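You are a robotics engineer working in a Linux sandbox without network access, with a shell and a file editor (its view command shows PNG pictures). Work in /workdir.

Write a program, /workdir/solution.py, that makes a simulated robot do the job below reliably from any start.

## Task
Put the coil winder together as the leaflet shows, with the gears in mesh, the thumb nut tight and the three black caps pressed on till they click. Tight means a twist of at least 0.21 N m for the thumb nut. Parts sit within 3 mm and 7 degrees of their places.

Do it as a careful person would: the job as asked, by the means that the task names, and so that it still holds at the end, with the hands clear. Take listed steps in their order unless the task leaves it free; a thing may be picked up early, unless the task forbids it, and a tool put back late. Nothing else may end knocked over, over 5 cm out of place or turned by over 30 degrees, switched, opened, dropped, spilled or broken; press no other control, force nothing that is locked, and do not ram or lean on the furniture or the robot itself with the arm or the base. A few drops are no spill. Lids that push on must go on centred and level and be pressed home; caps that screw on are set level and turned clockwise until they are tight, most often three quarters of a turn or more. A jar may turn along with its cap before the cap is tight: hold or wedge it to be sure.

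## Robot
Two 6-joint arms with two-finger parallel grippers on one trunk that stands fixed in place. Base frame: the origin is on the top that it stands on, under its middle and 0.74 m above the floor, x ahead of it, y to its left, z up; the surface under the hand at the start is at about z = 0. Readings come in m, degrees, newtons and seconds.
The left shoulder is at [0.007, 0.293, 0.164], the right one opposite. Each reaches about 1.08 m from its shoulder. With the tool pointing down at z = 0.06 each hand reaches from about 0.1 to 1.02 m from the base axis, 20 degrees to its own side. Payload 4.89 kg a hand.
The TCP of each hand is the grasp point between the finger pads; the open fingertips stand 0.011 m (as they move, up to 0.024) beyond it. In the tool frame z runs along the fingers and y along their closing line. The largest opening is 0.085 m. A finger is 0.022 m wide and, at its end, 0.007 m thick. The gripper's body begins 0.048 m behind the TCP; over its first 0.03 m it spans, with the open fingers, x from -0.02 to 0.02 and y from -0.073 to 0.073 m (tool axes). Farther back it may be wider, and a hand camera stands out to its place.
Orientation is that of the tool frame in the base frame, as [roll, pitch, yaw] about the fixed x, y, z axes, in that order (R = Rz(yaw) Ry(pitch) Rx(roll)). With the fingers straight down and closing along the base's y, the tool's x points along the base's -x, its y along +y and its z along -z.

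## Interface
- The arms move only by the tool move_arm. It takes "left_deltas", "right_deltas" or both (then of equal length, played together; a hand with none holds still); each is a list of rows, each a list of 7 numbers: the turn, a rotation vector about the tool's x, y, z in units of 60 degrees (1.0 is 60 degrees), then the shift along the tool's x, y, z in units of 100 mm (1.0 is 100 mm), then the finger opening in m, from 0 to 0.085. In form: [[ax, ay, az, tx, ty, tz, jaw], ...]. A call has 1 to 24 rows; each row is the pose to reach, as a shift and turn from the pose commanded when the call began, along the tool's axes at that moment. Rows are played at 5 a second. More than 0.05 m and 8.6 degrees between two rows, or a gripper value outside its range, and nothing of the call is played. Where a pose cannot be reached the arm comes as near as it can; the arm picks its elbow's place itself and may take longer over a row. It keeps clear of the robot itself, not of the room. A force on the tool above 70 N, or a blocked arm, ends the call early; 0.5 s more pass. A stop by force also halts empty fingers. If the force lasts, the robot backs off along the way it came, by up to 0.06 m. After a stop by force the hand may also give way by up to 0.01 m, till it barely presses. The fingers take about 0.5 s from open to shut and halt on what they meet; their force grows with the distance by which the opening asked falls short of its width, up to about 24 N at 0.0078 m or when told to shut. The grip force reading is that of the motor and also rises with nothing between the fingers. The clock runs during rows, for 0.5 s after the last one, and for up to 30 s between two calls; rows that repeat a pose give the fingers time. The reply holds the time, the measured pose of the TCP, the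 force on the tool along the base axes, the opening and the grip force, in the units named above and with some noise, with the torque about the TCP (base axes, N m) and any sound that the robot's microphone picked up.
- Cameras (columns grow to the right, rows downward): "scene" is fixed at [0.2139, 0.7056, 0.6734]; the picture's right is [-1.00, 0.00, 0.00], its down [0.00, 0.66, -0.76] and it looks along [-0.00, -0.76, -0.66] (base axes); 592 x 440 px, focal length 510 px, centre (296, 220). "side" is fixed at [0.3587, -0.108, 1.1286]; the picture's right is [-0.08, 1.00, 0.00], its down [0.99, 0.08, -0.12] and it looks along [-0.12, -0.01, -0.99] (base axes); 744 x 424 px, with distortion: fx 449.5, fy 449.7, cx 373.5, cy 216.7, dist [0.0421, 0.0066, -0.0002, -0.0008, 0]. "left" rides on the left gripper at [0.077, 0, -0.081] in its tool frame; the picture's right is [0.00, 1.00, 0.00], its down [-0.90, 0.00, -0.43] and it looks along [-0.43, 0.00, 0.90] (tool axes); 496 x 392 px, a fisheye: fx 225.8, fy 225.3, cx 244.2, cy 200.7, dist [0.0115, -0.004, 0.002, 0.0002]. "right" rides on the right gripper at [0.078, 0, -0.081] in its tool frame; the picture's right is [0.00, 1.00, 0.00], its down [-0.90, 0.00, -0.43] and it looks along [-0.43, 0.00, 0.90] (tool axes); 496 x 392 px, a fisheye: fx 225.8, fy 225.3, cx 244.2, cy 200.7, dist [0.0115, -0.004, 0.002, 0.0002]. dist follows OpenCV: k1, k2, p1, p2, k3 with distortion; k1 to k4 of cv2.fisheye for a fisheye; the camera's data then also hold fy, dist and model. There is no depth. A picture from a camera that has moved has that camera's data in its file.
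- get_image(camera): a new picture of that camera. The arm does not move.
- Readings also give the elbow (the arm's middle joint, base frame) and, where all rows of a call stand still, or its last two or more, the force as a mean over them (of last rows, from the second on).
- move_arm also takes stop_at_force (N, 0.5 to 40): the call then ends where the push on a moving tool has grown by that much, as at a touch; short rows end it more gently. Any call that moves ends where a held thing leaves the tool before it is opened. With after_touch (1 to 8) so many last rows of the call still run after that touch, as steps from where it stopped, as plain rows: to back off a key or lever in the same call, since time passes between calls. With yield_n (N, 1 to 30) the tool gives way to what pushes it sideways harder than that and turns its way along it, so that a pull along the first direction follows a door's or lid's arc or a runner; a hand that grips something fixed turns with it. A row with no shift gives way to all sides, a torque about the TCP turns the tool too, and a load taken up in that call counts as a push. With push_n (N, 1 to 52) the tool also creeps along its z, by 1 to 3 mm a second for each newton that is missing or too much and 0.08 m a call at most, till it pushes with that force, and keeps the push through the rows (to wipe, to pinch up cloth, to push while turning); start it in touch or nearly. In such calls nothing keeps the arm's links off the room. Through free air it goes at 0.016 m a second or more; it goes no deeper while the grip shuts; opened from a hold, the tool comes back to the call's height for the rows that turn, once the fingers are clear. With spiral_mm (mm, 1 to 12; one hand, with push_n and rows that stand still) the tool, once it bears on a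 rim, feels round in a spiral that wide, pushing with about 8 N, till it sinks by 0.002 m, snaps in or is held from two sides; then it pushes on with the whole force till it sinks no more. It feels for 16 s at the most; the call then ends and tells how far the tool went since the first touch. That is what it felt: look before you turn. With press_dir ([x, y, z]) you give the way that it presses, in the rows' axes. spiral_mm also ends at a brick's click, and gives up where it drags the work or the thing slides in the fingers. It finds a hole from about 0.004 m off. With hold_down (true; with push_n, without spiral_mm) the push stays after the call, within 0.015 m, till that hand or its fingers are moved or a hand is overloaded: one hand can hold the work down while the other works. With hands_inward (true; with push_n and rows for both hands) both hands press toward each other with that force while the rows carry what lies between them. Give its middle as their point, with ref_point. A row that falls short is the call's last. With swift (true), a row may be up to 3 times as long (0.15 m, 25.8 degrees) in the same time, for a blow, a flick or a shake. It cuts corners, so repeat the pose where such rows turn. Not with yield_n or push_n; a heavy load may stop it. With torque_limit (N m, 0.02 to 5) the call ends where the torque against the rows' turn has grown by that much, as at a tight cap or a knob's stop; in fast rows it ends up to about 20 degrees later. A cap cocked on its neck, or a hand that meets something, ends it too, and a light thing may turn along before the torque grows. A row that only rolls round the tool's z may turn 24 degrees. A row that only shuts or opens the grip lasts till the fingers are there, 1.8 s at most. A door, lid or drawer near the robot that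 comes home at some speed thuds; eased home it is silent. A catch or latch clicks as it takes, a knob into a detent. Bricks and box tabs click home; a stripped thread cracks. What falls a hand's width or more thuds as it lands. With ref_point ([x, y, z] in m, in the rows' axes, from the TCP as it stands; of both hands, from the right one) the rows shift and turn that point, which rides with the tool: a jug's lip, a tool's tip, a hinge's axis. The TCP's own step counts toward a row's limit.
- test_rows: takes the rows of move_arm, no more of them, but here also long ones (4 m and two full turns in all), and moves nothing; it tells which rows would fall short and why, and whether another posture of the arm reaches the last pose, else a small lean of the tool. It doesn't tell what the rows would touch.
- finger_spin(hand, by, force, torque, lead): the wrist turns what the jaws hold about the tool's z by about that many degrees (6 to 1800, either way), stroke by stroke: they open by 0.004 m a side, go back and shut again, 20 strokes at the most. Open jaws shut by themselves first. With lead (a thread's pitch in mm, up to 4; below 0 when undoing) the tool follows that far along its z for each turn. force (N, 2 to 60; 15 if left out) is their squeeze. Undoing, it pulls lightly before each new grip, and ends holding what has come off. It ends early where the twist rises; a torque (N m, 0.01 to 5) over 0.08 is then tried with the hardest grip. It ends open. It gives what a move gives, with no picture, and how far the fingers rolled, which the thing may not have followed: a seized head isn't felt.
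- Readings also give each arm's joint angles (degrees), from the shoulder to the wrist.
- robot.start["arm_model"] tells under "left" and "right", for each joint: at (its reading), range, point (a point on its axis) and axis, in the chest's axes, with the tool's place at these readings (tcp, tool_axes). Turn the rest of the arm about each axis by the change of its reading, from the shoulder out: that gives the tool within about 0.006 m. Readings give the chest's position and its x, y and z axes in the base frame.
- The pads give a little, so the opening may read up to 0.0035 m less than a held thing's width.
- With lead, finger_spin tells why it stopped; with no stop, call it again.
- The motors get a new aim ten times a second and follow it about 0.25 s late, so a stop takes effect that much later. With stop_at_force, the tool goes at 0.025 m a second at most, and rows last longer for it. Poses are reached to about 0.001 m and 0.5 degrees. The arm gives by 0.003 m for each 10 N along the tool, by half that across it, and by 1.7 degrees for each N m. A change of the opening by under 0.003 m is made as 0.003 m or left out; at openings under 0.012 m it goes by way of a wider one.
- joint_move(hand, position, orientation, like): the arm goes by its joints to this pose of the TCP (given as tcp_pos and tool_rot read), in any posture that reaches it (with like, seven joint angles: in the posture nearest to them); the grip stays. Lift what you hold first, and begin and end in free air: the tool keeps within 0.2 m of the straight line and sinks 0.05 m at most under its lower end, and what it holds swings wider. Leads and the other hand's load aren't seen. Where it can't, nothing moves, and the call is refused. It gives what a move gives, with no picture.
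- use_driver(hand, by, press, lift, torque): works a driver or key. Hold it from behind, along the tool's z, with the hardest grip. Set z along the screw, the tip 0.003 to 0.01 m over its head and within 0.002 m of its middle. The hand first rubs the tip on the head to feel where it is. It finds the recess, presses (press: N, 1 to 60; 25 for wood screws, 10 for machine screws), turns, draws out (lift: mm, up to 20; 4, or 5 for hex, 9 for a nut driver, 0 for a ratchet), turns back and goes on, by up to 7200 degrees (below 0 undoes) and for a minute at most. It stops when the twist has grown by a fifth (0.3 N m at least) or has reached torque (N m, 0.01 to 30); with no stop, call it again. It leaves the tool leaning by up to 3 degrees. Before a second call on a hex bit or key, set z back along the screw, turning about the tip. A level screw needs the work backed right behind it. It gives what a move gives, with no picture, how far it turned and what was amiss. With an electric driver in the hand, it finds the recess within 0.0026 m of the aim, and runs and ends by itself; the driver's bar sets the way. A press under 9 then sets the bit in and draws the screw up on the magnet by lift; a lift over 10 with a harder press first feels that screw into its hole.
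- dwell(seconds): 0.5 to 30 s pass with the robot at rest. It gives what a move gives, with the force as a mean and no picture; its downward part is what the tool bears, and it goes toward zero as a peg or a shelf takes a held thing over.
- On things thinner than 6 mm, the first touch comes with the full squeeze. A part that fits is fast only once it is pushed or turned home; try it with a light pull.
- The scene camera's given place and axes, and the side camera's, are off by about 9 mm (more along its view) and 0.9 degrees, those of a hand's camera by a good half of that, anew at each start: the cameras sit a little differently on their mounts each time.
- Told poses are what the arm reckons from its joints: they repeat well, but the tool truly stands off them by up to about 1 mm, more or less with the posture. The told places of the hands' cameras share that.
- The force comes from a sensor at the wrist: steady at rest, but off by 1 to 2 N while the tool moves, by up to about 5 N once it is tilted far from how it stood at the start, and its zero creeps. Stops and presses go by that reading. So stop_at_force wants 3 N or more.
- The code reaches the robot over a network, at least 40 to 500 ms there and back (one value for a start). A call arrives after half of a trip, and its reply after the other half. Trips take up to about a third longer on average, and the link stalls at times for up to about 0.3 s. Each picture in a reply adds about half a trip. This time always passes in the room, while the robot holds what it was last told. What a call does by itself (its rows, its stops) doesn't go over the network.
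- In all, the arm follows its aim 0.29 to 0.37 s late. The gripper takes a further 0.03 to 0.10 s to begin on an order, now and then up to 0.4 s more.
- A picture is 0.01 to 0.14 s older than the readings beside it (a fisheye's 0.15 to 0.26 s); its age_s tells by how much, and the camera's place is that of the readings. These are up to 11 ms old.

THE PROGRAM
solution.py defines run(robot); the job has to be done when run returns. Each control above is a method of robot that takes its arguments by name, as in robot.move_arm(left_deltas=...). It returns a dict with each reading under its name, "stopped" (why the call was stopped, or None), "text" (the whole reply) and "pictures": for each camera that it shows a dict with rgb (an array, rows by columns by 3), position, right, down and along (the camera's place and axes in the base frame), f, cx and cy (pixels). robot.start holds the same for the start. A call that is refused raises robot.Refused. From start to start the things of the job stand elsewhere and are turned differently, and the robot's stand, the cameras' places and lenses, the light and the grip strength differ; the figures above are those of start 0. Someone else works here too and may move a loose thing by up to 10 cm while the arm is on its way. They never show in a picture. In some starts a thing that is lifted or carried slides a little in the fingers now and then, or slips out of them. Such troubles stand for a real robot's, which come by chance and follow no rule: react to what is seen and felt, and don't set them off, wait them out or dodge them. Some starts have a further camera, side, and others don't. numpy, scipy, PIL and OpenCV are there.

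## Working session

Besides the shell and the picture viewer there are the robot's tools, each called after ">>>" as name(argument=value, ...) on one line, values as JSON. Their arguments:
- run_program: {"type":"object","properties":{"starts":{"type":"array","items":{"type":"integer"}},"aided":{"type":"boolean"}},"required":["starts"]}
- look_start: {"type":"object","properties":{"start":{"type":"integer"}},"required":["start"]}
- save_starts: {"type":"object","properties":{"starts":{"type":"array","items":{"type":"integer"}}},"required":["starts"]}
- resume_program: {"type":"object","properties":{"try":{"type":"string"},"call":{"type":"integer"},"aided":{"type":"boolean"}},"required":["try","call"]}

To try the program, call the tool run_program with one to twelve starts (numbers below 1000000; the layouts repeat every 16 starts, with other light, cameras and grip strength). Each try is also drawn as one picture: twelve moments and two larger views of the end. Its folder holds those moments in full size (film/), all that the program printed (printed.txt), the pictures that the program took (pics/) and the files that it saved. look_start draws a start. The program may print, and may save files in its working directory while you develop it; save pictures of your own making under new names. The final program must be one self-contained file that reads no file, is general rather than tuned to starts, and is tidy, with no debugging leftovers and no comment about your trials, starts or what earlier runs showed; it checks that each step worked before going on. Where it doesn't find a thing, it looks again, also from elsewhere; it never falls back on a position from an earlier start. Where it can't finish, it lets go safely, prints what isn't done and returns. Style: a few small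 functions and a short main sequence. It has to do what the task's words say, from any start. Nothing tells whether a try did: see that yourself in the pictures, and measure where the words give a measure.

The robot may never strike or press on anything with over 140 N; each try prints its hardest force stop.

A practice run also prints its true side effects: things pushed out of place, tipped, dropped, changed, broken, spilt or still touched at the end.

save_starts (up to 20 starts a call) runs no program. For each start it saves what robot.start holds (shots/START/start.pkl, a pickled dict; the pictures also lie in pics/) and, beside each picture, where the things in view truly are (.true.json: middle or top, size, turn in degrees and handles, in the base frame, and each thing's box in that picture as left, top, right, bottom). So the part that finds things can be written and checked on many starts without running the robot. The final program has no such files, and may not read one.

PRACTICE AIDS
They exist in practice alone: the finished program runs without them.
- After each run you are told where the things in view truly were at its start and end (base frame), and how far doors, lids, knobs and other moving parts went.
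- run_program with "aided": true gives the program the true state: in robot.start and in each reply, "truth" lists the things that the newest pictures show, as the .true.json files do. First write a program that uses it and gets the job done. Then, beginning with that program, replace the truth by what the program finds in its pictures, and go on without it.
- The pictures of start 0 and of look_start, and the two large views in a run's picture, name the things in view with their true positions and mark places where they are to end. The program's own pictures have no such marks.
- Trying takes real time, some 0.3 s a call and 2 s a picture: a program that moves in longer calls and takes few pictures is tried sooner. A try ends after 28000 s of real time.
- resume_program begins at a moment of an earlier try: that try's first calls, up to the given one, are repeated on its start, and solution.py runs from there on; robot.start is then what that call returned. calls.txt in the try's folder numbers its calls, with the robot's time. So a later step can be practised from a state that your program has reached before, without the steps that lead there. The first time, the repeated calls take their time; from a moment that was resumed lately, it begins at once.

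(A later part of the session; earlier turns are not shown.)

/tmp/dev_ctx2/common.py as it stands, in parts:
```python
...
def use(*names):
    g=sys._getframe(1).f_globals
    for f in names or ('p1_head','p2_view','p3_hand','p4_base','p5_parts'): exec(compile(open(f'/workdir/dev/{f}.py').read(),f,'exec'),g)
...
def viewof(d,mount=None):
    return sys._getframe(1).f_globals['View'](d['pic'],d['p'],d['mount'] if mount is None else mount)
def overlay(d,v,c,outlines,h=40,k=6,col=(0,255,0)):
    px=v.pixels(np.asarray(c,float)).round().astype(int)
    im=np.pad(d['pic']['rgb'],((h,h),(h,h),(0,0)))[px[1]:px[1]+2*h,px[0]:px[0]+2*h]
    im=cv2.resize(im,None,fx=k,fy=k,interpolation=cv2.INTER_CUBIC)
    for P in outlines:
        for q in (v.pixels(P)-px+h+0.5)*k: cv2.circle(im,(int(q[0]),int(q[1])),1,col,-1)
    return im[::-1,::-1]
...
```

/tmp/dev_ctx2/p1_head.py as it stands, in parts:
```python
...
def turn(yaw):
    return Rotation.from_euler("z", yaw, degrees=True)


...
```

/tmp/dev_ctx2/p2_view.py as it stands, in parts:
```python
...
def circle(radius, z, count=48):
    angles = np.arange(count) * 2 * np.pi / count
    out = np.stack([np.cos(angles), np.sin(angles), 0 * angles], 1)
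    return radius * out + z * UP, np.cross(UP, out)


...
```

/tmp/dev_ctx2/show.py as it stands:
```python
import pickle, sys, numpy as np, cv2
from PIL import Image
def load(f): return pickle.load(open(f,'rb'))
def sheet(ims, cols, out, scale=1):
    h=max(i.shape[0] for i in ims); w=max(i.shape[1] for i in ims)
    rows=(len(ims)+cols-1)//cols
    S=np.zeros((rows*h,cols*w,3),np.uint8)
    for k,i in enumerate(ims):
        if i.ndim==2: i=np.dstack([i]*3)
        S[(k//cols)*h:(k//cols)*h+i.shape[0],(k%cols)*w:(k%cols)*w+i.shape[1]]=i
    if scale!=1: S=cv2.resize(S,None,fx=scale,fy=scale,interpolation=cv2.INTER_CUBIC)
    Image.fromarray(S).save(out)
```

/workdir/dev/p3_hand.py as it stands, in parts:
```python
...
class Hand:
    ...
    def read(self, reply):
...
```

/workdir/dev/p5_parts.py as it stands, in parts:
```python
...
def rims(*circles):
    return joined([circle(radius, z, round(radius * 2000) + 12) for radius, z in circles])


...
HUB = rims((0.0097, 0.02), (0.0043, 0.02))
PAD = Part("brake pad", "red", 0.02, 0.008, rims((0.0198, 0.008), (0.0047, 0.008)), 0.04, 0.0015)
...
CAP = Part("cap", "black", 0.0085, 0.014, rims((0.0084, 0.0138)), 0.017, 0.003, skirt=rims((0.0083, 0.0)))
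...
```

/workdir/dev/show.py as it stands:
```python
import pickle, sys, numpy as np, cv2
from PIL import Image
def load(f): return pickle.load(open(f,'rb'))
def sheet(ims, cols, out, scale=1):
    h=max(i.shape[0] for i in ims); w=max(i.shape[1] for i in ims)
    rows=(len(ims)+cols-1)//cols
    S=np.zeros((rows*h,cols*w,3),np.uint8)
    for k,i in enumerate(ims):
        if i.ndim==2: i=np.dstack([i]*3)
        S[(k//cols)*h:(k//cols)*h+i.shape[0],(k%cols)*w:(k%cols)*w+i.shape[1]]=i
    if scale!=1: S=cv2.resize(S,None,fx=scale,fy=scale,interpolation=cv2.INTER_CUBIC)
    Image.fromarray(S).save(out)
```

```bash
cd /workdir; cat > dev/notes.sh <<'E'
#!/bin/bash
# notes.sh run-folder : the notes of a try, one line a step
grep -h "^#\|heard\|leant\|left the\|blocked\|out of reach" $1/log.txt | sed -E 's/^([0-9]+) . [0-9]+s .*(heard: [a-z, ]+|leant.*N|left the tool|blocked|out of reach).*/# @\1 \2/; s/np.float64//g; s/np.float32//g; s/seat 0.[0-9]+//' | tr -d '\n' | sed 's/# STEP/\n/g; s/# /|/g; s/  */ /g; s/, /,/g'; echo
E
chmod +x dev/notes.sh; for s in 10 4; do dev/notes.sh runs/012_start$s | cut -c1-900; done
```

```text
|right [-0.0016 -0.0014 -0.0033 0.0022 -0.0033 0.0055] [ 0.2782 0.0806 0. -90.2085]|left [ 0.0024 0.0021 -0.0068 -0.0012 -0.002 0.0061] [ 0.2769 0.0805 0. -89.9772]
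 brake pad|outlook [([0.37,0.373,0.004],(0.84)),([0.204,0.423,0.004],(0.66))]|hover [([0.3707,0.3738,0.004],(0.72))]|clutter 0.31 ((-8.460700975501346),0) ((-23.460700975501346),0)|in hand [-1.9 -0. 2.6] 0.58|@47 left the tool|foot 0.0583 |on post 0.74 0.0188 |foot 0.0185 |on post 0.75 0.0198 |foot 0.0194 |on post 0.76 0.0207 |foot 0.02 |GAVE UP the brake pad could not be fitted
 spool|outlook [([0.345,0.455,0.004],(0.71)),([0.133,0.418,0.004],(0.08))]|hover [([0.3445,0.4543,0.004],(0.74))]|clutter 0.23 ((6.869281340487518),0) ((6.869281340487518),0)|in hand [-1.5 0. 0.9] 0.72|foot 0.0217 |on post 0.8 0.0242 
 brake pad|outlook [([0.204,0.422,0.004],(0.61))]|hover [([0.2035,0.4233,0.004],(0.78))]|clutter 0.43 ((1.2989444531331715),28) ((16.29894445313317),32)|hover [([0.1622,0.0203,0.0],(0.92))]|clutter 0.11 ((-75.65868830268263),0) ((-75.65868830268263),0)|@116 left the tool|in hand [-1.2 -0. 2.2] 0.55|foot 0.0609 |on post 0.66 0.062 
 pressure plate|outlook [([0.298,0.355,0.004],(0.91))]|hover [([0.2983,0.355,0.004],(0.91))]|clutter 0.31 ((-15.255845557208744),4) ((-45.255845557208744),4)|hover [([0.162,0.0213,0.0],(0.93))]|clutter 0.08 ((-75.65448650961127),0) ((-75.65448650961127),0)|in hand [-0.2 0. -0.6] 0.8|foot 0.0698 |on post 0.83 0.0717 
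 thumb nut|outlook [([0.271,0.441,0.004],(0.86)),([0.226,0.336,0.004],(0.32)),([0.279,0.23,-0.0],(0.25))]|hover [([0.271,0.4403,0.004],(0.86)),([0.2262,0.3373,0.004],(0.21)),([0.2115,0.5263,0.0],(0.09))]|clutter 0.22 ((5.505684797282219),12) ((5.505684797282219),12)|hover [([0.1625,0.0208,0.0],(0.95)),([0.2278,0.0432,0.004],(0.18))]|clutter 0.09 ((-75.60459861441355),0) ((-75.60459861441355),0)|in hand [-0.3 0. -0.4] 0.9|foot 0.0856 |on post 1.0 0.0858 |on post 0.95 0.086 |on post 0.97 0.0786 
 guide pulley|outlook [([0.226,0.336,0.004],(0.92)),([0.501,0.247,0.0],(0.27)),([0.283,0.236,0.0],(0.23))]|hover [([0.2262,0.3359,0.004],(0.94))]|clutter 0.33 ((-26.82663705420703),20) ((-41.826637054207026),20)|hover [([0.1618,0.0213,-0.0],(0.91)),([0.2307,0.0404,0.004],(0.12))]|clutter 0.1 ((-75.67886304914961),0) ((-75.67886304914961),0)|in hand [-0.6 -0.1 0.8] 0.73|foot 0.0349 |on post 0.79 0.0347 
 chuck pinion|outlook [([0.141,-0.184,0.004],(0.82)),([0.284,-0.088,-0.0],(0.33)),([0.147,-0.275,0.004],(0.25))]|hover [([0.1395,-0.1845,0.004],(0.77)),([0.2425,-0.2696,0.004],(0.25)),([0.2554,-0.2441,0.004],(0.16))]|clutter 0.4 ((71.34321908893303),28) ((71.34321908893303),28)|hover [([0.1636,0.0207,0.0],(0.86)),([0.2212,-0.0138,-0.0],(0.19)),([0.2592,-0.0198,0.004],(0.14))]|clutter 0.51 ((76.77123775514474),0) ((76.77123775514474),0)|in hand [ 1.3 -0.1 -1.1] 1.0|foot 0.016 |on post 1.0 0.0155 
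 idler gear|outlook [([0.14,-0.275,0.004],(0.63)),([0.28,-0.077,0.0],(0.3)),([0.486,-0.143,0.0],(0.25))]|hover [([0.1389,-0.2742,0.004],(0.8))]|clutter 0.89 ((16.58390562674674),28) ((16.58390562674674),28)|@279 out of reach|TROUBLE idler gear the idler gear is not in the hand|on post 0.07 0.0126 |outlook [([0.14,-0.274,0.004],(0.63)),([0.482,-0.144,0.0],(0.28)),([0.281,-0.077,0.0],(0.22))]|hover [([0.1388,-0.2741,0.004],(0.85))]|clutter 0.94 ((16.607236520929398),28) ((16.607236520929398),28)|@296 out of reach|TROUBLE idler gear the idler gear is not in the hand|on post 0.05 0.0129 |outlook [([0.14,-0.274,0.004],(0.67)),([0.477,-0.144,-0.0],(0.26)),([0.279,-0.077,0.0],(0.24))]|hover [([0.139,-0.2745,0.004],(0.82))]|clutter 0.91 ((16.511672053023624),28) ((16.511672053023624),28)|@313 out of reach|TROUBLE idler gear the idler gear is not in the hand|on post 0.02 0.0311 |outlook [([0.14,-
 crank gear|@337 blocked|TROUBLE crank gear stopped in row 3 (right hand): the arm was blocked; the commanded pose is now the measured one|@338 leant on something,up to 13 N|@339 leant on something,up to 38 N|@340 leant on something,up to 50 N|@341 leant on something,up to 51 N|on post 0.04 0.0383 |outlook [([0.275,-0.272,0.004],(0.65))]|hover [([0.2743,-0.2725,0.004],(0.62))]|in hand [ 2.4 0. -1.4] 0.37|foot 0.0435 |foot 0.0158|foot 0.0158 |on post 0.46 0.0151 
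 cap|outlook [([0.202,-0.238,0.004],(0.64)),([0.275,-0.188,0.004],(0.63)),([0.21,-0.184,0.004],(0.62))]|hover [([0.2007,-0.238,0.004],(0.73)),([0.2733,-0.1877,0.004],(0.7)),([0.2061,-0.1873,0.004],(0.31))]|clutter 0.38 ((7.299049096782156),12) ((-7.700950903217844),12)|hover [([0.164,0.0213,-0.0],(0.65)),([0.2551,0.112,0.004],(0.15))]|clutter 0.09 ((76.74531071096042),0) ((76.74531071096042),0)|in hand [ 0.9 -0.2 -3.4] 0.41|foot 0.0575 |foot 0.0506|on post 0.68 0.0492 |cap top off 0.0008|@403 heard: snap |cap top off -0.0008 1
 cap|outlook [([0.21,-0.184,0.004],(0.64)),([0.275,-0.188,0.004],(0.59)),([0.12,-0.381,-0.0],(0.18))]|hover [([0.2094,-0.1837,0.004],(0.83)),([0.2742,-0.1877,0.004],(0.73))]|clutter 0.28 ((42.70035225832837),16) ((42.70035225832837),16)|hover [([0.1642,0.0217,-0.0],(0.62)),([0.2529,0.1181,0.004],(0.12)),([0.0598,-0.0142,0.0],(0.09))]|clutter 0.1 ((76.73095689008942),0) ((76.73095689008942),0)|in hand [ 2.7 -1.9 -3.1] 0.46|foot 0.0379 |on post 0.52 0.0376 |cap top off 0.0003|@441 heard: snap |cap top off -0.0014 1
 cap|outlook [([0.275,-0.188,0.004],(0.56)),([0.118,-0.38,-0.0],(0.24))]|hover [([0.2741,-0.1879,0.004],(0.65)),([0.386,-0.1085,-0.0],(0.21)),([0.3644,-0.0941,0.0],(0.14))]|clutter 0.43 ((47.315542131094254),4) ((92.31554213109425),4)|hover [([0.1632,0.0211,-0.0],(0.67)),([0.2551,0.1125,0.004],(0.16)),([0.0636,-0.0183,-0.0],(0.07))]|clutter 0.1 ((76.82854912349498),0) ((76.82854912349498),0)|in hand [ 0.2 -2. -0.7] 0.41|foot 0.0449 |foot 0.0383|on post 0.55 0.036 |cap top off 0.0002|@480 heard: snap |cap top off -0.0016 1
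 mandrel|outlook [([0.38,-0.079,0.0],(0.78))]|hover [([0.3806,-0.0805,-0.0],(0.92))]|in hand [-2.4 0.5 1.9] 0.47|foot 0.0363 |on post 0.58 0.0365 
|right [ 0.0056 -0.0002 0.003 -0.0046 0.0141 -0.0005] [ 0.3268 0.03 0. -89.9551]|left [-0.0002 0.0051 0.0026 0.0078 0.0026 -0.0025] [ 0.3271 0.0308 0. -90.1346]
 brake pad|outlook [([0.356,0.299,0.004],(0.86)),([0.234,0.424,0.004],(0.78))]|hover [([0.3561,0.2987,0.004],(0.75))]|clutter 0.28 ((-22.279421128862918),0) ((-67.27942112886292),0)|in hand [-1. -0.2 1.5] 0.45|@47 left the tool|foot 0.0204 |on post 0.74 0.0133 
 spool|outlook [([0.373,0.383,0.004],(0.65))]|hover [([0.3729,0.3821,0.004],(0.7))]|clutter 0.29 ((-6.903159767344864),0) ((-6.903159767344864),0)|in hand [ 2.1 -0.1 -1.8] 0.56|foot 0.0706 |on post 0.85 0.0244 
 brake pad|outlook [([0.234,0.424,0.004],(0.82))]|hover [([0.2346,0.4239,0.004],(0.91))]|clutter 0.28 ((1.2647530384080836),20) ((1.2647530384080836),20)|@83 left the tool|hover [([0.2123,0.0621,0.0],(0.94))]|clutter 0.11 ((-66.94668257504816),0) ((-66.94668257504816),0)|in hand [-0.8 -0.7 0.5] 0.51|foot 0.0855 |foot 0.059|on post 0.69 0.062 
 pressure plate|outlook [([0.283,0.319,0.004],(0.45)),([0.486,0.641,-0.0],(0.2)),([0.384,0.642,-0.0],(0.17))]|hover [([0.2835,0.3177,0.004],(0.9))]|clutter 0.24 ((-24.59121583163206),4) ((-24.59121583163206),4)|hover [([0.2119,0.0615,0.0],(0.97))]|clutter 0.11 ((-67.03931449400132),0) ((-67.03931449400132),0)|in hand [ 0.1 -0. -1. ] 0.83|foot 0.0693 |on post 0.54 0.0723 
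 thumb nut|outlook [([0.301,0.407,0.004],(0.91)),([0.326,0.184,-0.0],(0.35)),([0.212,0.338,0.004],(0.33))]|hover [([0.3019,0.4061,0.004],(0.9)),([0.2119,0.3382,0.004],(0.32)),([0.2627,0.4911,0.004],(0.07))]|clutter 0.49 ((-3.292475179984039),4) ((26.707524820015962),4)|TROUBLE thumb nut the thumb nut is not in the hand|on post 0.16 0.0857 |outlook [([0.324,0.351,0.004],(0.95)),([0.212,0.338,0.004],(0.32)),([0.323,0.18,-0.0],(0.3))]|hover [([0.3235,0.3507,0.004],(0.84)),([0.2124,0.3374,0.004],(0.3))]|clutter 0.58 ((-14.742232073467978),0) ((15.257767926532022),0)|in hand [ 0.5 0.1 -0.8] 0.79|foot 0.0852 |on post 1.0 0.0866 |on post 1.0 0.0865 |on post 0.98 0.0785 
 guide pulley|outlook [([0.211,0.338,0.004],(0.92)),([0.592,0.316,-0.0],(0.18)),([0.327,0.188,-0.0],(0.18))]|hover [([0.2113,0.3367,0.004],(0.87))]|clutter 0.54 ((-28.841244319436555),24) ((-58.841244319436555),24)|hover [([0.2125,0.0612,0.0],(0.88))]|clutter 0.1 ((-66.96827444432039),0) ((-66.96827444432039),0)|in hand [-0.7 -0.1 0.2] 0.75|foot 0.0348 |on post 0.76 0.0352 
 chuck pinion|outlook [([0.211,-0.266,0.004],(0.88)),([0.376,-0.312,0.0],(0.25)),([0.242,-0.349,0.004],(0.22))]|hover [([0.2099,-0.2661,0.004],(0.76)),([0.2313,-0.3449,0.004],(0.47))]|clutter 0.79 ((30.762666478593886),12) ((45.762666478593886),20)|hover [([0.2121,-0.0011,0.0],(0.83)),([0.3019,-0.0648,0.004],(0.17))]|clutter 0.47 ((70.04965278505016),0) ((55.04965278505016),0)|in hand [ 0.9 0.5 -0.4] 1.0|foot 0.0163 |on post 0.71 0.0171 
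 idler gear|outlook [([0.239,-0.352,0.004],(0.71)),([0.322,-0.125,0.0],(0.21))]|hover [([0.238,-0.3512,0.004],(0.86))]|clutter 1.27 ((21.148712517116035),16) ((21.148712517116035),16)|hover [([0.2118,-0.0008,-0.0],(0.7)),([0.3098,-0.1113,0.004],(0.18))]|clutter 1.34 ((70.09352854733858),0) ((70.09352854733858),0)|in hand [ 1.6 -0. -0.8] 0.69|foot 0.0442 |foot 0.0244|foot 0.0204|foot 0.015 |on post 0.67 0.021 |foot 0.0202 |foot 0.0201 |on post 0.73 0.0227 |TROUBLE idler gear the idler gear is not in the hand|on post 0.62 0.0229 |TROUBLE idler gear the idler gear is not in the hand|GAVE UP the idler gear could not be fitted
 crank gear|outlook [([0.366,-0.307,0.004],(0.75))]|hover [([0.365,-0.3072,0.004],(0.66))]|in hand [3.7 0.3 1.5] 0.33|foot 0.0237 |foot 0.0226|foot 0.0146 |on post 0.47 0.0158 
 cap|outlook [([0.277,-0.244,0.004],(0.7)),([0.339,-0.227,0.004],(0.67)),([0.286,-0.298,0.004],(0.64))]|hover [([0.2848,-0.2974,0.004],(0.77)),([0.3375,-0.227,0.004],(0.59)),([0.2762,-0.2432,0.004],(0.51))]|clutter 0.2 ((39.2741313696513),0) ((39.2741313696513),0)|in hand [-0.9 1.4 1.2] 0.51|foot 0.0509 |on post 0.73 0.0481 |cap top off -0.0001|@352 heard: snap|cap top off -0.0016 1
 cap|outlook [([0.339,-0.227,0.004],(0.72)),([0.286,-0.298,0.004],(0.67)),([0.432,-0.12,0.0],(0.35))]|hover [([0.2856,-0.2971,0.004],(0.76)),([0.3386,-0.2266,0.004],(0.69)),([0.4329,-0.1183,-0.0],(0.19))]|clutter 0.2 ((34.76171463869804),0) ((34.76171463869804),0)|in hand [-0.6 1.5 -0.3] 0.46|foot 0.0383 |on post 0.49 0.0372 |cap top off -0.0006|@375 heard: snap|cap top off -0.002 1
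 cap|outlook [([0.286,-0.298,0.004],(0.66)),([0.447,-0.088,-0.0],(0.36)),([0.431,-0.12,0.0],(0.35))]|hover [([0.2845,-0.298,0.004],(0.63))]|clutter 0.4 ((28.527991976187995),4) ((58.52799197618799),4)|hover [([0.2126,0.0,-0.0],(0.62)),([0.3086,0.1228,0.004],(0.21))]|clutter 0.13 ((70.03680203142149),0) ((70.03680203142149),0)|in hand [ 0.7 1.8 -1.6] 0.44|foot 0.0444 |foot 0.0368|on post 0.25 0.0406 |outlook [([0.432,-0.12,0.0],(0.33)),([0.418,-0.092,0.0],(0.29)),([0.45,-0.076,0.0],(0.28))]|outlook [([0.289,0.23,0.004],(0.35)),([0.334,0.229,0.004],(0.29)),([0.303,0.239,-0.0],(0.28))]|outlook [([0.43,-0.12,-0.0],(0.4)),([0.094,-0.469,-0.0],(0.28)),([0.11,-0.378,0.0],(0.24))]|outlook [([0.448,-0.111,-0.0],(0.23)),([0.431,-0.119,-0.0],(0.22)),([0.138,-0.408,-0.0],(0.22))]|outlook [([0.272,0.247,0.0],(0.32)),([0.361,0.223,0.0],(0.31)),([0.312,0.238,-0.0],(0.27))]|outlook []|hover [([0.3183,-0
 mandrel|outlook [([0.438,-0.1,-0.0],(0.8))]|hover [([0.438,-0.1,-0.0],(0.79))]|in hand [-1.5 0.2 -1.7] 0.41|foot 0.0364 |on post 0.51 0.0377 
```

```bash
cd /workdir; sed -n '/^44 /,/^62 /p' runs/012_start10/log.txt | cut -c1-250; echo; sed -n '/^275 /,/^285 /p;/^334 /,/^344 /p' runs/012_start10/log.txt | cut -c1-400
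```

```text
44 l 77s go<travel  p=[278.  177.8 133.2] y=90.2 t=0.4 F=[0.3, 0.3, -0.1] Tz=-0.01 w=36.9 g=2.3 
45 l 78s go<travel  p=[276.7 177.6 123.9] y=90.2 t=0.3 F=[0.1, -0.2, 0.1] Tz=0.01 w=37.2 g=1.6 
46 l LOOK check_hold<line_up brake pad [277, 178, 104] yaw 39.0 tilt 0
# in hand [-1.9 -0.   2.6] 0.58
47 l 81s sink<lower {'stop_at_force': 4} p=[276.8 178.2  82.3] y=90.2 t=0.3 F=[0.7, 0.0, 0.1] Tz=0.01 w=37.2 g=2.1 stopped in row 2 (left hand): the held thing left the tool;  is now the measured one
# foot 0.0583 seat 0.014
48 l 82s grip<release  p=[276.9 178.2  82.2] y=90.2 t=0.3 F=[0.6, 0.1, 0.3] Tz=0.0 w=50.7 g=0.0 
49 l 84s go<rise  p=[276.9 178.3 142.3] y=90.2 t=0.3 F=[0.0, 0.5, -0.5] Tz=-0.01 w=50.7 g=0.0 
50 l 85s go<travel  p=[276.9 178.2 132.7] y=90.2 t=0.3 F=[0.5, 0.3, 0.1] Tz=0.02 w=84.8 g=0.2 
51 l LOOK on_post<fit brake pad [277, 178, 18] yaw 39.0 tilt 0
# on post 0.74 0.0188 seat 0.014
52 l 87s go<take  p=[276.1 178.   88.3] y=90.2 t=0.4 F=[0.4, 0.4, 0.3] Tz=0.0 w=54.1 g=0.0 
53 l 90s take<fit {'stop_at_force': 5} p=[277.6 178.1  42.4] y=90.2 t=0.3 F=[0.2, 0.0, 0.5] Tz=0.01 w=54.1 g=0.1 
54 l 93s grip<take  p=[277.7 177.9  42.9] y=90.2 t=0.2 F=[0.1, 0.0, 3.0] Tz=0.0 w=38.0 g=0.0 
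55 l 95s sink<lower {'stop_at_force': 4} p=[276.8 177.8  42.6] y=90.2 t=0.1 F=[0.6, -0.1, 0.9] Tz=0.0 w=37.2 g=1.3 
# foot 0.0185 seat 0.014
56 l 96s grip<release  p=[276.8 177.8  42.5] y=90.2 t=0.1 F=[0.7, -0.3, 0.0] Tz=0.0 w=51.2 g=0.1 
57 l 98s go<rise  p=[276.4 178.  102.3] y=90.2 t=0.1 F=[0.1, -0.1, -0.4] Tz=-0.01 w=51.2 g=0.0 
58 l 99s go<rise  p=[276.4 177.5 133. ] y=90.2 t=0.1 F=[0.3, -0.2, -0.8] Tz=0.0 w=85.3 g=0.1 
59 l 100s go<travel  p=[277.3 177.9 133. ] y=90.2 t=0.1 F=[0.2, -0.1, -0.7] Tz=0.0 w=85.3 g=0.1 
60 l LOOK on_post<fit brake pad [278, 178, 18] yaw 40.0 tilt 0
# on post 0.75 0.0198 seat 0.014
61 l 102s go<take  p=[276.6 178.7  88.3] y=89.8 t=0.2 F=[0.4, 0.2, 0.1] Tz=0.01 w=54.3 g=0.1 
62 l 105s take<fit {'stop_at_force': 5} p=[276.9 178.3  44.4] y=90.3 t=0.2 F=[0.3, 0.1, 0.5] Tz=0.0 w=54.3 g=0.1 

275 r 665s go<travel  p=[ 171.5 -264.6  109.2] y=15.7 t=28.0 F=[0.0, 0.5, 1.8] Tz=0.04 w=85.3 g=0.1 
276 r 666s go<travel  p=[ 172.1 -266.2   95.1] y=16.3 t=28.0 F=[-0.3, 0.0, 2.1] Tz=0.01 w=85.3 g=0.0 
277 r LOOK hover<pick 
# hover [([0.1389, -0.2742, 0.004], np.float64(0.8))]
# clutter 0.89 (np.float64(16.58390562674674), 28) (np.float64(16.58390562674674), 28)
278 r 668s go<take  p=[ 163.7 -267.1   81.3] y=16.3 t=27.9 F=[-0.2, 0.2, 2.2] Tz=0.06 w=34.1 g=0.1 
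279 r 670s take<pick {'stop_at_force': 5} p=[ 153.8 -269.7   61.6] y=16.8 t=28.1 F=[-0.2, 0.4, 2.1] Tz=0.05 w=34.1 g=0.1 right hand out of reach, approached as far as the arm can: row 2 (row 2: the arm would meet the robot's body; short by 0.022 m and 0.0 degrees)
280 r 671s grip<take  p=[ 153.8 -269.7   61.6] y=16.8 t=28.1 F=[-0.1, 0.7, 2.0] Tz=0.07 w=9.9 g=0.0 
# TROUBLE idler gear the idler gear is not in the hand
281 r 673s grip<release  p=[ 153.8 -269.7   61.6] y=16.8 t=28.1 F=[0.0, 0.0, 1.6] Tz=0.03 w=23.9 g=0.1 
282 r 674s go<rise  p=[ 153.7 -270.6  121.7] y=16.8 t=28.0 F=[0.2, -0.2, 1.7] Tz=-0.03 w=23.9 g=0.0 
283 r 677s go<back_out  p=[162.6  20.8 135. ] y=16.9 t=28.0 F=[-0.1, -0.3, 1.8] Tz=-0.01 w=23.9 g=0.1 
284 r 679s go<back_out  p=[162.6  21.2 136.2] y=16.8 t=0.1 F=[-0.8, -0.6, -0.2] Tz=0.0 w=23.9 g=0.1 
285 r 682s go<travel  p=[278.6  34.1 134.2] y=89.7 t=0.2 F=[-0.5, -0.1, -0.1] Tz=0.0 w=85.3 g=0.0 
334 r 774s go<back_out  p=[161.  21. 135.] y=16.6 t=28.1 F=[0.2, -0.1, 1.8] Tz=0.0 w=24.4 g=0.0 
335 r 776s go<back_out  p=[161.3  21.  135.5] y=16.6 t=0.1 F=[-0.5, -0.1, 0.0] Tz=-0.02 w=24.4 g=0.1 
# GAVE UP the idler gear could not be fitted
# STEP crank gear
336 r 778s go<rise  p=[161.3  20.7 299.6] y=16.6 t=0.2 F=[-0.1, 0.0, -0.3] Tz=0.0 w=85.3 g=0.0 
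337 r 780s go<travel  p=[183.6 -11.  297.4] y=14.8 t=0.5 F=[0.0, -0.3, -0.2] Tz=0.02 w=85.3 g=0.0 the right forearm leant on something, up to 36 N stops so far: 1 stopped in row 3 (right hand): the arm was blocked;  is now the measured one
# TROUBLE crank gear stopped in row 3 (right hand): the arm was blocked; the commanded pose is now the measured one
338 r 781s grip<release  p=[183.5 -11.  297.9] y=14.8 t=0.5 F=[0.1, -0.3, 0.2] Tz=0.02 w=85.3 g=0.1 the right forearm leant on something, up to 13 N stops so far: 1
339 r 782s go<rise  p=[183.4 -11.1 357.8] y=14.7 t=0.3 F=[-0.7, 0.0, 0.0] Tz=0.02 w=85.3 g=0.0 the right forearm leant on something, up to 38 N 
340 r 784s go<back_out  p=[184.5 -10.6 357.4] y=14.6 t=0.3 F=[0.0, -0.1, -0.3] Tz=0.0 w=85.3 g=0.1 the right forearm leant on something, up to 50 N 
341 r 787s go<travel  p=[276.7  -9.6 135.8] y=90.3 t=0.2 F=[-0.4, -0.1, 0.6] Tz=0.0 w=85.3 g=0.1 the right forearm leant on something, up to 51 N 
342 r 788s go<travel  p=[278.2 -10.6 110.3] y=89.7 t=0.4 F=[-0.5, -0.5, 0.4] Tz=0.0 w=85.3 g=0.0 
343 r LOOK on_post<fit 
# on post 0.04 0.0383 seat 0.0158
344 r 791s go<rise  p=[278.4 -10.3 299.9] y=89.7 t=0.2 F=[-0.4, -0.3, -0.1] Tz=0.0 w=85.3 g=0.0 
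```

```bash
cd /workdir; awk '/STEP idler/,/STEP crank/' runs/012_start4/log.txt | tail -45 | cut -c1-230; awk '/STEP thumb/,/STEP guide/' runs/012_start4/log.txt | head -22 | cut -c1-230
```

```text
# in hand [ 1.6 -0.  -0.8] 0.69
277 r 617s sink<lower {'stop_at_force': 4} p=[326.4 -16.4  79.5] y=90.1 t=0.4 F=[-0.7, -0.6, 0.7] Tz=0.0 w=19.2 g=18.6 stopped in row 2 (right hand): FORCE
# foot 0.0442 seat 0.0158
278 r 625s lower<fit {'push_n': 8, 'spiral_mm': 4} p=[326.6 -16.9  59.7] y=89.7 t=0.8 F=[0.8, -0.6, 1.0] Tz=0.0 w=19.2 g=18.9 the right tool went since the first touch: [-0.0001, -0.0004, -0.0015] stopped in row 3 (right hand): it
# foot 0.0244
279 r 627s lower<fit {'push_n': 3} p=[327.1 -16.9  55.7] y=110.2 t=0.1 F=[-0.1, -0.1, 0.3] Tz=0.01 w=19.2 g=18.8 
# foot 0.0204
280 r 628s sink<lower {'stop_at_force': 4} p=[326.5 -16.2  50.3] y=110.1 t=0.1 F=[-0.2, 0.0, 1.0] Tz=0.0 w=19.2 g=18.4 stopped in row 2 (right hand): FORCE
# foot 0.015 seat 0.0158
281 r 630s grip<release  p=[326.4 -16.2  50.2] y=110.1 t=0.1 F=[-0.8, 0.2, 0.4] Tz=0.0 w=33.5 g=0.1 
282 r 631s go<rise  p=[326.7 -16.2 110.3] y=110.1 t=0.1 F=[-0.1, 0.0, 0.0] Tz=-0.01 w=33.5 g=0.1 
283 r 633s go<travel  p=[327.  -16.7 110.1] y=90.2 t=0.1 F=[0.2, -0.2, 0.3] Tz=-0.02 w=84.8 g=0.2 
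284 r LOOK on_post<fit idler gear [327, -16, 26] yaw 4.0 tilt 0
# on post 0.67 0.021 seat 0.0158
285 r 634s go<take  p=[326.9 -16.5 101.2] y=90.3 t=0.1 F=[0.5, -0.8, 0.8] Tz=0.01 w=34.0 g=0.1 
286 r 637s take<fit {'stop_at_force': 5} p=[326.3 -17.1  55.8] y=89.9 t=0.3 F=[0.6, -0.2, 1.0] Tz=0.0 w=34.0 g=0.1 
287 r 638s grip<take  p=[326.4 -17.3  56.6] y=89.9 t=0.3 F=[0.9, -0.2, 0.5] Tz=0.01 w=20.0 g=19.4 
288 r 639s sink<lower {'stop_at_force': 4} p=[326.8 -17.4  55.8] y=89.9 t=0.3 F=[0.1, 0.0, 0.1] Tz=0.0 w=20.0 g=19.0 stopped in row 2 (right hand): FORCE
# foot 0.0202 seat 0.0158
289 r 640s sink<lower {'stop_at_force': 4} p=[327.  -17.2  55.7] y=89.9 t=0.4 F=[-0.1, -0.1, 0.9] Tz=0.01 w=20.0 g=19.0 stopped in row 2 (right hand): FORCE
# foot 0.0201 seat 0.0158
290 r 642s grip<release  p=[327.  -17.2  55.6] y=89.9 t=0.4 F=[0.0, -0.3, 0.0] Tz=0.0 w=34.0 g=0.2 
291 r 643s go<rise  p=[326.7 -17.1 116.1] y=89.9 t=0.4 F=[0.8, -0.7, 0.5] Tz=0.0 w=34.0 g=0.0 
292 r 644s go<travel  p=[326.7 -17.2 109.7] y=89.9 t=0.2 F=[-0.4, -0.4, 0.6] Tz=0.01 w=85.3 g=0.0 
293 r LOOK on_post<fit 
# on post 0.73 0.0227 seat 0.0158
294 r 646s go<take  p=[326.9 -16.4 103.2] y=89.9 t=0.4 F=[-0.2, -0.7, 0.6] Tz=0.03 w=34.0 g=0.1 
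295 r 649s take<fit {'stop_at_force': 5} p=[326.9 -16.4  58.1] y=89.9 t=0.5 F=[-0.3, -0.8, 0.5] Tz=0.02 w=33.5 g=0.0 
296 r 650s grip<take  p=[327.1 -15.7  60.1] y=89.9 t=0.4 F=[-0.8, -1.2, 5.8] Tz=0.01 w=10.0 g=0.7 
# TROUBLE idler gear the idler gear is not in the hand
297 r 652s grip<release  p=[327.2 -15.7  60.1] y=89.9 t=0.4 F=[-0.6, -0.5, 0.1] Tz=0.0 w=23.5 g=0.1 
298 r 654s go<rise  p=[326.7 -17.3 118.2] y=89.9 t=0.2 F=[0.4, -0.4, 0.4] Tz=0.0 w=23.5 g=0.1 
299 r 655s go<back_out  p=[326.7 -17.5 134.7] y=89.9 t=0.2 F=[0.0, -0.7, 0.5] Tz=-0.01 w=23.5 g=0.0 
300 r 656s go<travel  p=[327.  -15.9 110. ] y=90.3 t=0.4 F=[-0.1, -0.7, 1.1] Tz=0.03 w=85.3 g=0.1 
301 r LOOK on_post<fit 
# on post 0.62 0.0229 seat 0.0158
302 r 657s go<take  p=[327.  -16.8 103.5] y=90.3 t=0.1 F=[0.5, -0.4, 1.2] Tz=0.0 w=34.5 g=0.0 
303 r 660s take<fit {'stop_at_force': 5} p=[326.8 -17.   58. ] y=90.3 t=0.1 F=[-0.3, -0.6, 0.7] Tz=0.01 w=34.5 g=0.2 
304 r 662s grip<take  p=[326.7 -17.   59.9] y=90.3 t=0.1 F=[-0.6, -1.5, 5.8] Tz=0.01 w=10.5 g=0.2 
# TROUBLE idler gear the idler gear is not in the hand
305 r 664s grip<release  p=[326.6 -17.   59.9] y=90.3 t=0.1 F=[0.0, -0.9, 0.3] Tz=0.0 w=24.5 g=0.2 
306 r 665s go<rise  p=[326.8 -16.8 118.4] y=90.3 t=0.1 F=[-0.5, -1.0, 0.4] Tz=-0.02 w=24.5 g=0.1 
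307 r 666s go<back_out  p=[326.6 -17.1 134.6] y=90.3 t=0.4 F=[-0.3, -0.9, 0.9] Tz=0.0 w=24.5 g=0.1 
# GAVE UP the idler gear could not be fitted
# STEP crank gear
# STEP thumb nut
135 l 231s go<rise  p=[327.  128.5 299.6] y=89.7 t=0.2 F=[-0.5, 0.0, 0.0] Tz=0.0 w=85.3 g=0.0 
136 l 234s go<travel  p=[369.5 340.7 299.4] y=0.3 t=0.1 F=[0.3, -0.3, -0.2] Tz=0.0 w=85.3 g=0.0 
137 l LOOK outlooks<candidates 
# outlook [([0.301, 0.407, 0.004], np.float64(0.91)), ([0.326, 0.184, -0.0], np.float64(0.35)), ([0.212, 0.338, 0.004], np.float64(0.33))]
138 l 238s go<travel  p=[212.2  60.7 134. ] y=-3.2 t=3.7 F=[0.6, -0.1, 0.2] Tz=0.0 w=85.3 g=0.1 
139 l 241s go<travel  p=[306.  406.8 111.1] y=-3.2 t=4.0 F=[-0.6, -0.2, -0.2] Tz=0.0 w=85.3 g=0.0 
140 l 242s go<travel  p=[306.2 407.   92.3] y=-3.2 t=4.0 F=[0.2, 0.0, 0.2] Tz=0.02 w=85.3 g=0.0 
141 l LOOK hover<pick 
# hover [([0.3019, 0.4061, 0.004], np.float64(0.9)), ([0.2119, 0.3382, 0.004], np.float64(0.32)), ([0.2627, 0.4911, 0.004], np.float64(0.07))]
# clutter 0.49 (np.float64(-3.292475179984039), 4) (np.float64(26.707524820015962), 4)
142 l 244s go<take  p=[305.6 407.7  76. ] y=27.0 t=4.1 F=[-0.1, -0.1, 0.7] Tz=0.02 w=44.0 g=0.0 
143 l 247s take<pick {'stop_at_force': 5} p=[302.  405.9  32.9] y=26.9 t=4.0 F=[-0.1, 0.3, 0.3] Tz=0.0 w=44.0 g=0.1 
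144 l 248s grip<take  p=[301.9 406.   32.9] y=26.9 t=4.0 F=[0.0, 0.7, 0.3] Tz=0.02 w=20.0 g=0.0 
# TROUBLE thumb nut the thumb nut is not in the hand
145 l 250s grip<release  p=[301.9 406.   32.9] y=26.9 t=4.0 F=[0.1, 0.3, 0.3] Tz=0.01 w=34.0 g=0.1 
146 l 251s go<rise  p=[302.  405.9  93. ] y=26.9 t=4.0 F=[-0.2, -0.5, -0.3] Tz=-0.02 w=34.0 g=0.0 
147 l 252s go<rise  p=[302.  405.9  99.7] y=26.9 t=4.0 F=[0.6, 0.0, 0.2] Tz=-0.01 w=34.0 g=0.1 
148 l 255s go<back_out  p=[210.5  61.3 136.2] y=26.9 t=3.9 F=[-0.2, 0.3, -0.5] Tz=0.0 w=34.0 g=0.1 
149 l 256s go<back_out  p=[210.9  61.5 136.2] y=26.9 t=0.4 F=[-0.7, 0.5, 0.1] Tz=0.0 w=34.0 g=0.0 
150 l 259s go<travel  p=[327.9 128.5 135.3] y=89.5 t=0.3 F=[0.2, -0.4, 0.4] Tz=0.0 w=85.3 g=0.0 
151 l LOOK on_post<fit thumb nut [324, 350, 12] yaw -95.0 tilt 0
```

```bash
cd /workdir/dev; python - <<'E'
from common import *
use()
ims=[]
def ob(d,u,v,z): return d['base'][:3]+turn(d['base'][3]).apply([u,v,z])
d=load('/workdir/runs/012_start10/051.pkl'); v=viewof(d); f=ob(d,-0.0976,0,0.014)
ims.append(overlay(d,v,f+[0,0,.004],[PAD.rims[0]+f,circle(0.02,0)[0]+f],45,5))
d=load('/workdir/runs/012_start4/284.pkl'); v=viewof(d); f=ob(d,0.0467,0,0.0158)
ims.append(overlay(d,v,f+[0,0,.01],[HUB[0]+f,circle(0.01,0.01)[0]+f,circle(0.02,0.01)[0]+f],45,5))
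import re
L=open('/workdir/runs/012_start4/log.txt').read().split('\n')
i=[k for k,l in enumerate(L) if l.startswith('# on post 0.25')][0]; n=int(L[i-1].split()[0])
d=load(f'/workdir/runs/012_start4/{n}.pkl'); v=viewof(d); f=ob(d,0.0912,0,0.0385)
ims.append(overlay(d,v,f+[0,0,.0],[CAP.rims[0]+f,CAP.skirt[0]+f],45,5))
sheet(ims,3,'/workdir/v/a.png')
E
```

```text
(no output)
```

View /workdir/v/a.png

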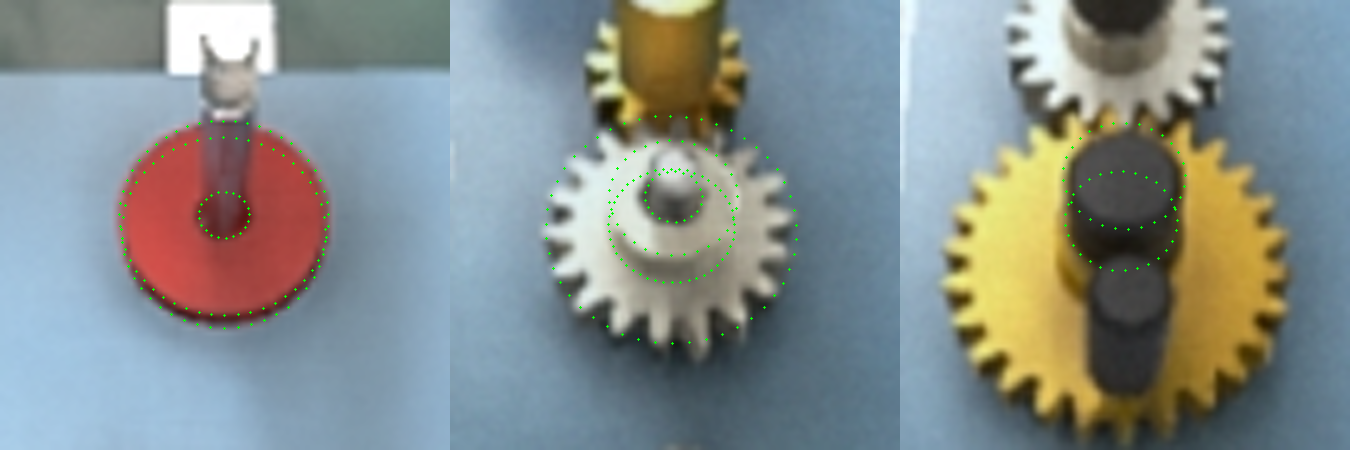

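```bash
cd /workdir; sed -i 's/grep -h "^#/grep -v "^# outlook\\|^# hover\\|^# clutter" $1\/log.txt | grep -h "^#/; s/ $1\/log.txt | sed -E/ | sed -E/' dev/notes.sh; cat dev/notes.sh | tail -1 | cut -c1-200; for s in 0 1; do dev/notes.sh runs/012_start$s | cut -c1-400; done; grep -n -B8 -A3 "left the tool" runs/010_start1/log.txt | tail -34 | cut -c1-210
```

```text
grep -v "^# outlook\|^# hover\|^# clutter" $1/log.txt | grep -h "^#\|heard\|leant\|left the\|blocked\|out of reach" | sed -E 's/^([0-9]+) . [0-9]+s .*(heard: [a-z, ]+|leant.*N|left the tool|blocked|ou
|right [-0.003 0.007 -0.0039 -0.0041 0.0019 0.0054] [ 0.3271 -0.07 0. -90.1003]|left [-0.0028 0.0003 0.0016 0.0005 0.004 0.0023] [ 0.3268 -0.0698 0. -90.0327]
 brake pad|in hand [-1.9 0.3 3.2] 0.48|@60 left the tool|foot 0.0584 |on post 0.78 0.0177 
 spool|in hand [-2.3 -0.1 1.2] 0.78|foot 0.0378 |on post 0.67 0.023 
 brake pad|in hand [ 3.9 -1.7 -0.8] 0.27|foot 0.0605 |on post 0.52 0.062 
 pressure plate|in hand [ 0. -0.1 -0.5] 0.88|foot 0.0696 |on post 0.91 0.0714 
 thumb nut|in hand [-0.2 -0. 0.1] 0.94|foot 0.0853 |on post 1.0 0.0856 |on post 1.0 0.086 |on post 0.94 0.0785 
 guide pulley|in hand [-0.6 -0. 0.3] 0.84|foot 0.057 |foot 0.0346|on post 0.79 0.0353 
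 chuck pinion|in hand [ 1.6 0.3 -1.7] 1.0|foot 0.016 |on post 1.0 0.0165 
 idler gear|in hand [ 0.6 0.6 -0.9] 0.65|foot 0.0443 |foot 0.0248|foot 0.0212|foot 0.0157 |on post 0.62 0.021 |foot 0.021 |foot 0.0209 |on post 0.58 0.0213 |foot 0.0211 |foot 0.0211 |on post 0.56 0.0158 
 crank gear|in hand [ 1.1 0.5 -0.9] 0.71|foot 0.0157 |foot 0.0157 |on post 0.4 0.0161 
 cap|in hand [-0.3 -1.4 -0.9] 0.52|foot 0.0567 |foot 0.0512|on post 0.68 0.0476 |cap top off -0.0002|@344 heard: snap|cap top off -0.0018 1
 cap|in hand [ 2.6 -1.5 -4.4] 0.38|foot 0.038 |on post 0.57 0.0406 |@380 heard: snap stopped in row |cap top off -0.0017|cap top off -0.0017 1
 cap|in hand [ 1.5 -1.4 -1.8] 0.45|foot 0.0434 |foot 0.038|on post 0.55 0.036 |cap top off -0.0007|@419 heard: snap|cap top off -0.0021 1
 mandrel|in hand [-1.1 -0.8 -0.4] 0.42|foot 0.0365 |on post 0.61 0.0397 
|right [ 0.0006 0.0001 -0.0099 -0.0117 0.0024 -0.0011] [ 0.3269 0.0299 0. -90.0956]|left [-0.0036 0.0021 0.0019 -0.0102 0.0019 -0.0051] [ 0.3266 0.03 0. -90.055 ]
 brake pad|in hand [-3. 0.3 3.7] 0.59|@47 left the tool|foot 0.0192 |on post 0.7 0.0162 
 spool|in hand [ 1.3 0.2 -0.6] 0.56|foot 0.0866 |foot 0.0197|on post 0.77 0.0228 
 brake pad|@81 left the tool|in hand [-3.3 0.3 4.7] 0.59|@99 left the tool|foot 0.0608 |on post 0.69 0.0609 
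 pressure plate|in hand [-0.2 -0.1 4.1] 0.83|foot 0.0741 |on post 0.83 0.071 
 thumb nut|in hand [-0.3 -0.1 0.5] 0.97|foot 0.0855 |on post 1.0 0.086 |on post 1.0 0.0857 |on post 0.98 0.0784 
 guide pulley|in hand [-0.8 -0.2 0.8] 0.79|foot 0.0344 |on post 0.81 0.0344 
 chuck pinion|in hand [ 1.7 0.2 -1.1] 1.0|foot 0.0287 |foot 0.0163|on post 1.0 0.0166 
 idler gear|in hand [ 1.6 -0.4 -1.5] 0.65|foot 0.025 |foot 0.0227|foot 0.0156 |on post 0.67 0.021 |foot 0.021 |foot 0.021 |on post 0.6 0.0167 
 crank gear|in hand [ 3.4 0.5 -0.1] 0.38|foot 0.0162 |foot 0.0162 |on post 0.39 0.0127 
 cap|in hand [-1.5 0.1 -1.5] 0.37|foot 0.0573 |foot 0.0509|on post 0.71 0.0468 |cap top off 0.0005|@308 heard: snap|cap top off -0.0012 1
 cap|in hand [-1.7 -1.1 0.8] 0.37|foot 0.0449 |foot 0.0384|on post 0.61 0.0362 |cap top off -0.0002|@333 heard: snap|cap top off -0.0017 1
 cap|in hand [ 0.6 2.2 -1.4] 0.51|foot 0.0447 |foot 0.0385|on post 0.25 0.0387 |TROUBLE cap the cap was not found|on post 0.45 0.0363 |cap top off -0.0003|@387 heard: snap|cap top off -0.0018 1
 mandrel|in hand [ 4.6 2. -7. ] 0.5|foot 0.0363 |on post 0.67 0.0381 
101-95 l 149s release<pick  p=[213.7  -1.   85.2] y=-18.5 t=17.9 F=[0.4, 0.2, -0.1] Tz=0.01 w=54.0 g=0.0 
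102-96 l 150s pick  p=[213.6  -0.8 135.1] y=-18.6 t=0.0 F=[-0.3, -0.6, 0.6] Tz=-0.01 w=54.0 g=0.1 
103-97 l 153s travel<hover  p=[211.8  -0.  135.2] y=-70.4 t=0.1 F=[0.2, -0.2, 0.9] Tz=-0.01 w=84.7 g=0.1 
104-98 l 154s travel<hover  p=[212.2  -0.6  83.2] y=-69.8 t=0.1 F=[0.0, -0.7, 1.2] Tz=0.0 w=84.7 g=0.1 
105-99 l LOOK hover<pick brake pad [213, -1, 4] yaw -60.0 tilt 0
106-100 l 155s take<pick  p=[212.    0.4  53.7] y=-70.2 t=0.3 F=[0.0, -0.7, 0.8] Tz=0.0 w=54.0 g=0.2 
107-101 l 158s take<pick {'stop_at_force': 5} p=[212.2   0.1  24. ] y=-70.2 t=0.2 F=[0.2, -0.1, 1.2] Tz=0.01 w=54.0 g=0.2 
108:102 l 159s grip<take  p=[212.2   0.1  24.3] y=-70.2 t=0.3 F=[-0.1, -0.8, 1.2] Tz=0.0 w=37.2 g=2.3 stopped in row 3 (left hand): the held thing left the tool;  is now the measured one
109-103 l LOOK take<pick 
110-104 l 161s take<pick  p=[212.1  -0.   94.4] y=-70.2 t=0.3 F=[0.0, -0.8, 0.8] Tz=-0.02 w=36.9 g=2.4 
111-# brake pad (array([ 0.2124,  0.    , -0.    ,  0.    ]), np.float64(-70.15304060194379), 0.0)
--
127-119 l LOOK hover<pick 
128-120 l 187s take<pick  p=[346.5 323.4  58.3] y=-18.9 t=0.4 F=[-1.0, -0.4, 1.5] Tz=-0.01 w=46.0 g=0.0 
129-121 l 189s take<pick {'stop_at_force': 5} p=[346.4 323.7  28.7] y=-18.3 t=0.1 F=[-0.7, -0.5, 1.4] Tz=0.0 w=46.0 g=0.1 
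130-122 l 190s grip<take  p=[346.3 323.7  28.8] y=-18.3 t=0.1 F=[-0.5, -0.2, 1.4] Tz=0.0 w=31.2 g=32.7 
131-123 l LOOK take<pick 
132-124 l 192s take<pick  p=[346.  323.6  99.3] y=-18.8 t=0.1 F=[-0.2, -0.5, 0.0] Tz=0.0 w=31.2 g=33.2 
133-# pressure plate (array([0.3466, 0.3233, 0.004 , 0.    ]), np.float64(-18.69656235512092), 0.0)
134-125 l 194s travel<set_on  p=[346.4 323.5 134.6] y=-18.8 t=0.1 F=[-0.5, -0.6, 0.1] Tz=-0.01 w=31.2 g=32.9 
135:126 l 197s travel<set_on  p=[326.2 126.8 134.1] y=89.9 t=0.4 F=[-0.3, 0.0, 0.9] Tz=-0.03 w=22.0 g=0.1 stopped in row 15 (left hand): the held thing left the tool;  is now the measured one
136-127 l 198s travel<set_on  p=[326.1 126.8 124.3] y=89.8 t=0.4 F=[-0.7, -0.3, 1.8] Tz=0.02 w=22.0 g=0.0 
137-128 l LOOK set_on pressure plate [335, 234, 13] yaw 127.0 tilt 140
138-129 l 201s set_on {'stop_at_force': 4} p=[327.2 127.3  93.7] y=90.3 t=0.3 F=[0.0, -0.3, 2.6] Tz=0.0 w=22.0 g=0.5 stopped in row 2 (left hand): FORCE
--
148-138 l 216s travel<hover  p=[212.   -0.6 135.6] y=-5.5 t=6.0 F=[-0.5, -0.2, 1.3] Tz=0.01 w=84.7 g=0.1 
149-139 l 219s travel<hover  p=[304.2 396.6 119.8] y=-6.0 t=5.9 F=[-0.5, -0.2, 1.1] Tz=-0.01 w=84.7 g=0.2 
150-140 l 220s travel<hover  p=[303.1 395.6  92.6] y=-5.5 t=6.0 F=[0.2, 0.0, 1.3] Tz=0.0 w=84.7 g=0.0 
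151-141 l LOOK hover<pick 
152-142 l 222s take<pick  p=[299.1 397.3  62.2] y=-5.5 t=6.0 F=[-0.6, -0.2, 1.5] Tz=-0.01 w=44.8 g=0.0 
153-143 l 224s take<pick {'stop_at_force': 5} p=[296.2 396.7  31.6] y=-5.5 t=6.0 F=[0.4, 0.1, 1.0] Tz=0.01 w=44.8 g=0.1 
154-144 l 225s grip<take  p=[296.2 396.6  31.7] y=-5.5 t=6.0 F=[-0.3, -0.2, 1.1] Tz=0.01 w=29.6 g=34.4 
155-145 l LOOK take<pick 
156:146 l 227s take<pick  p=[296.  396.9 100.6] y=-5.9 t=5.9 F=[-0.2, -0.3, 0.6] Tz=-0.03 w=19.6 g=0.0 stopped in row 3 (left hand): the held thing left the tool;  is now the measured one
```

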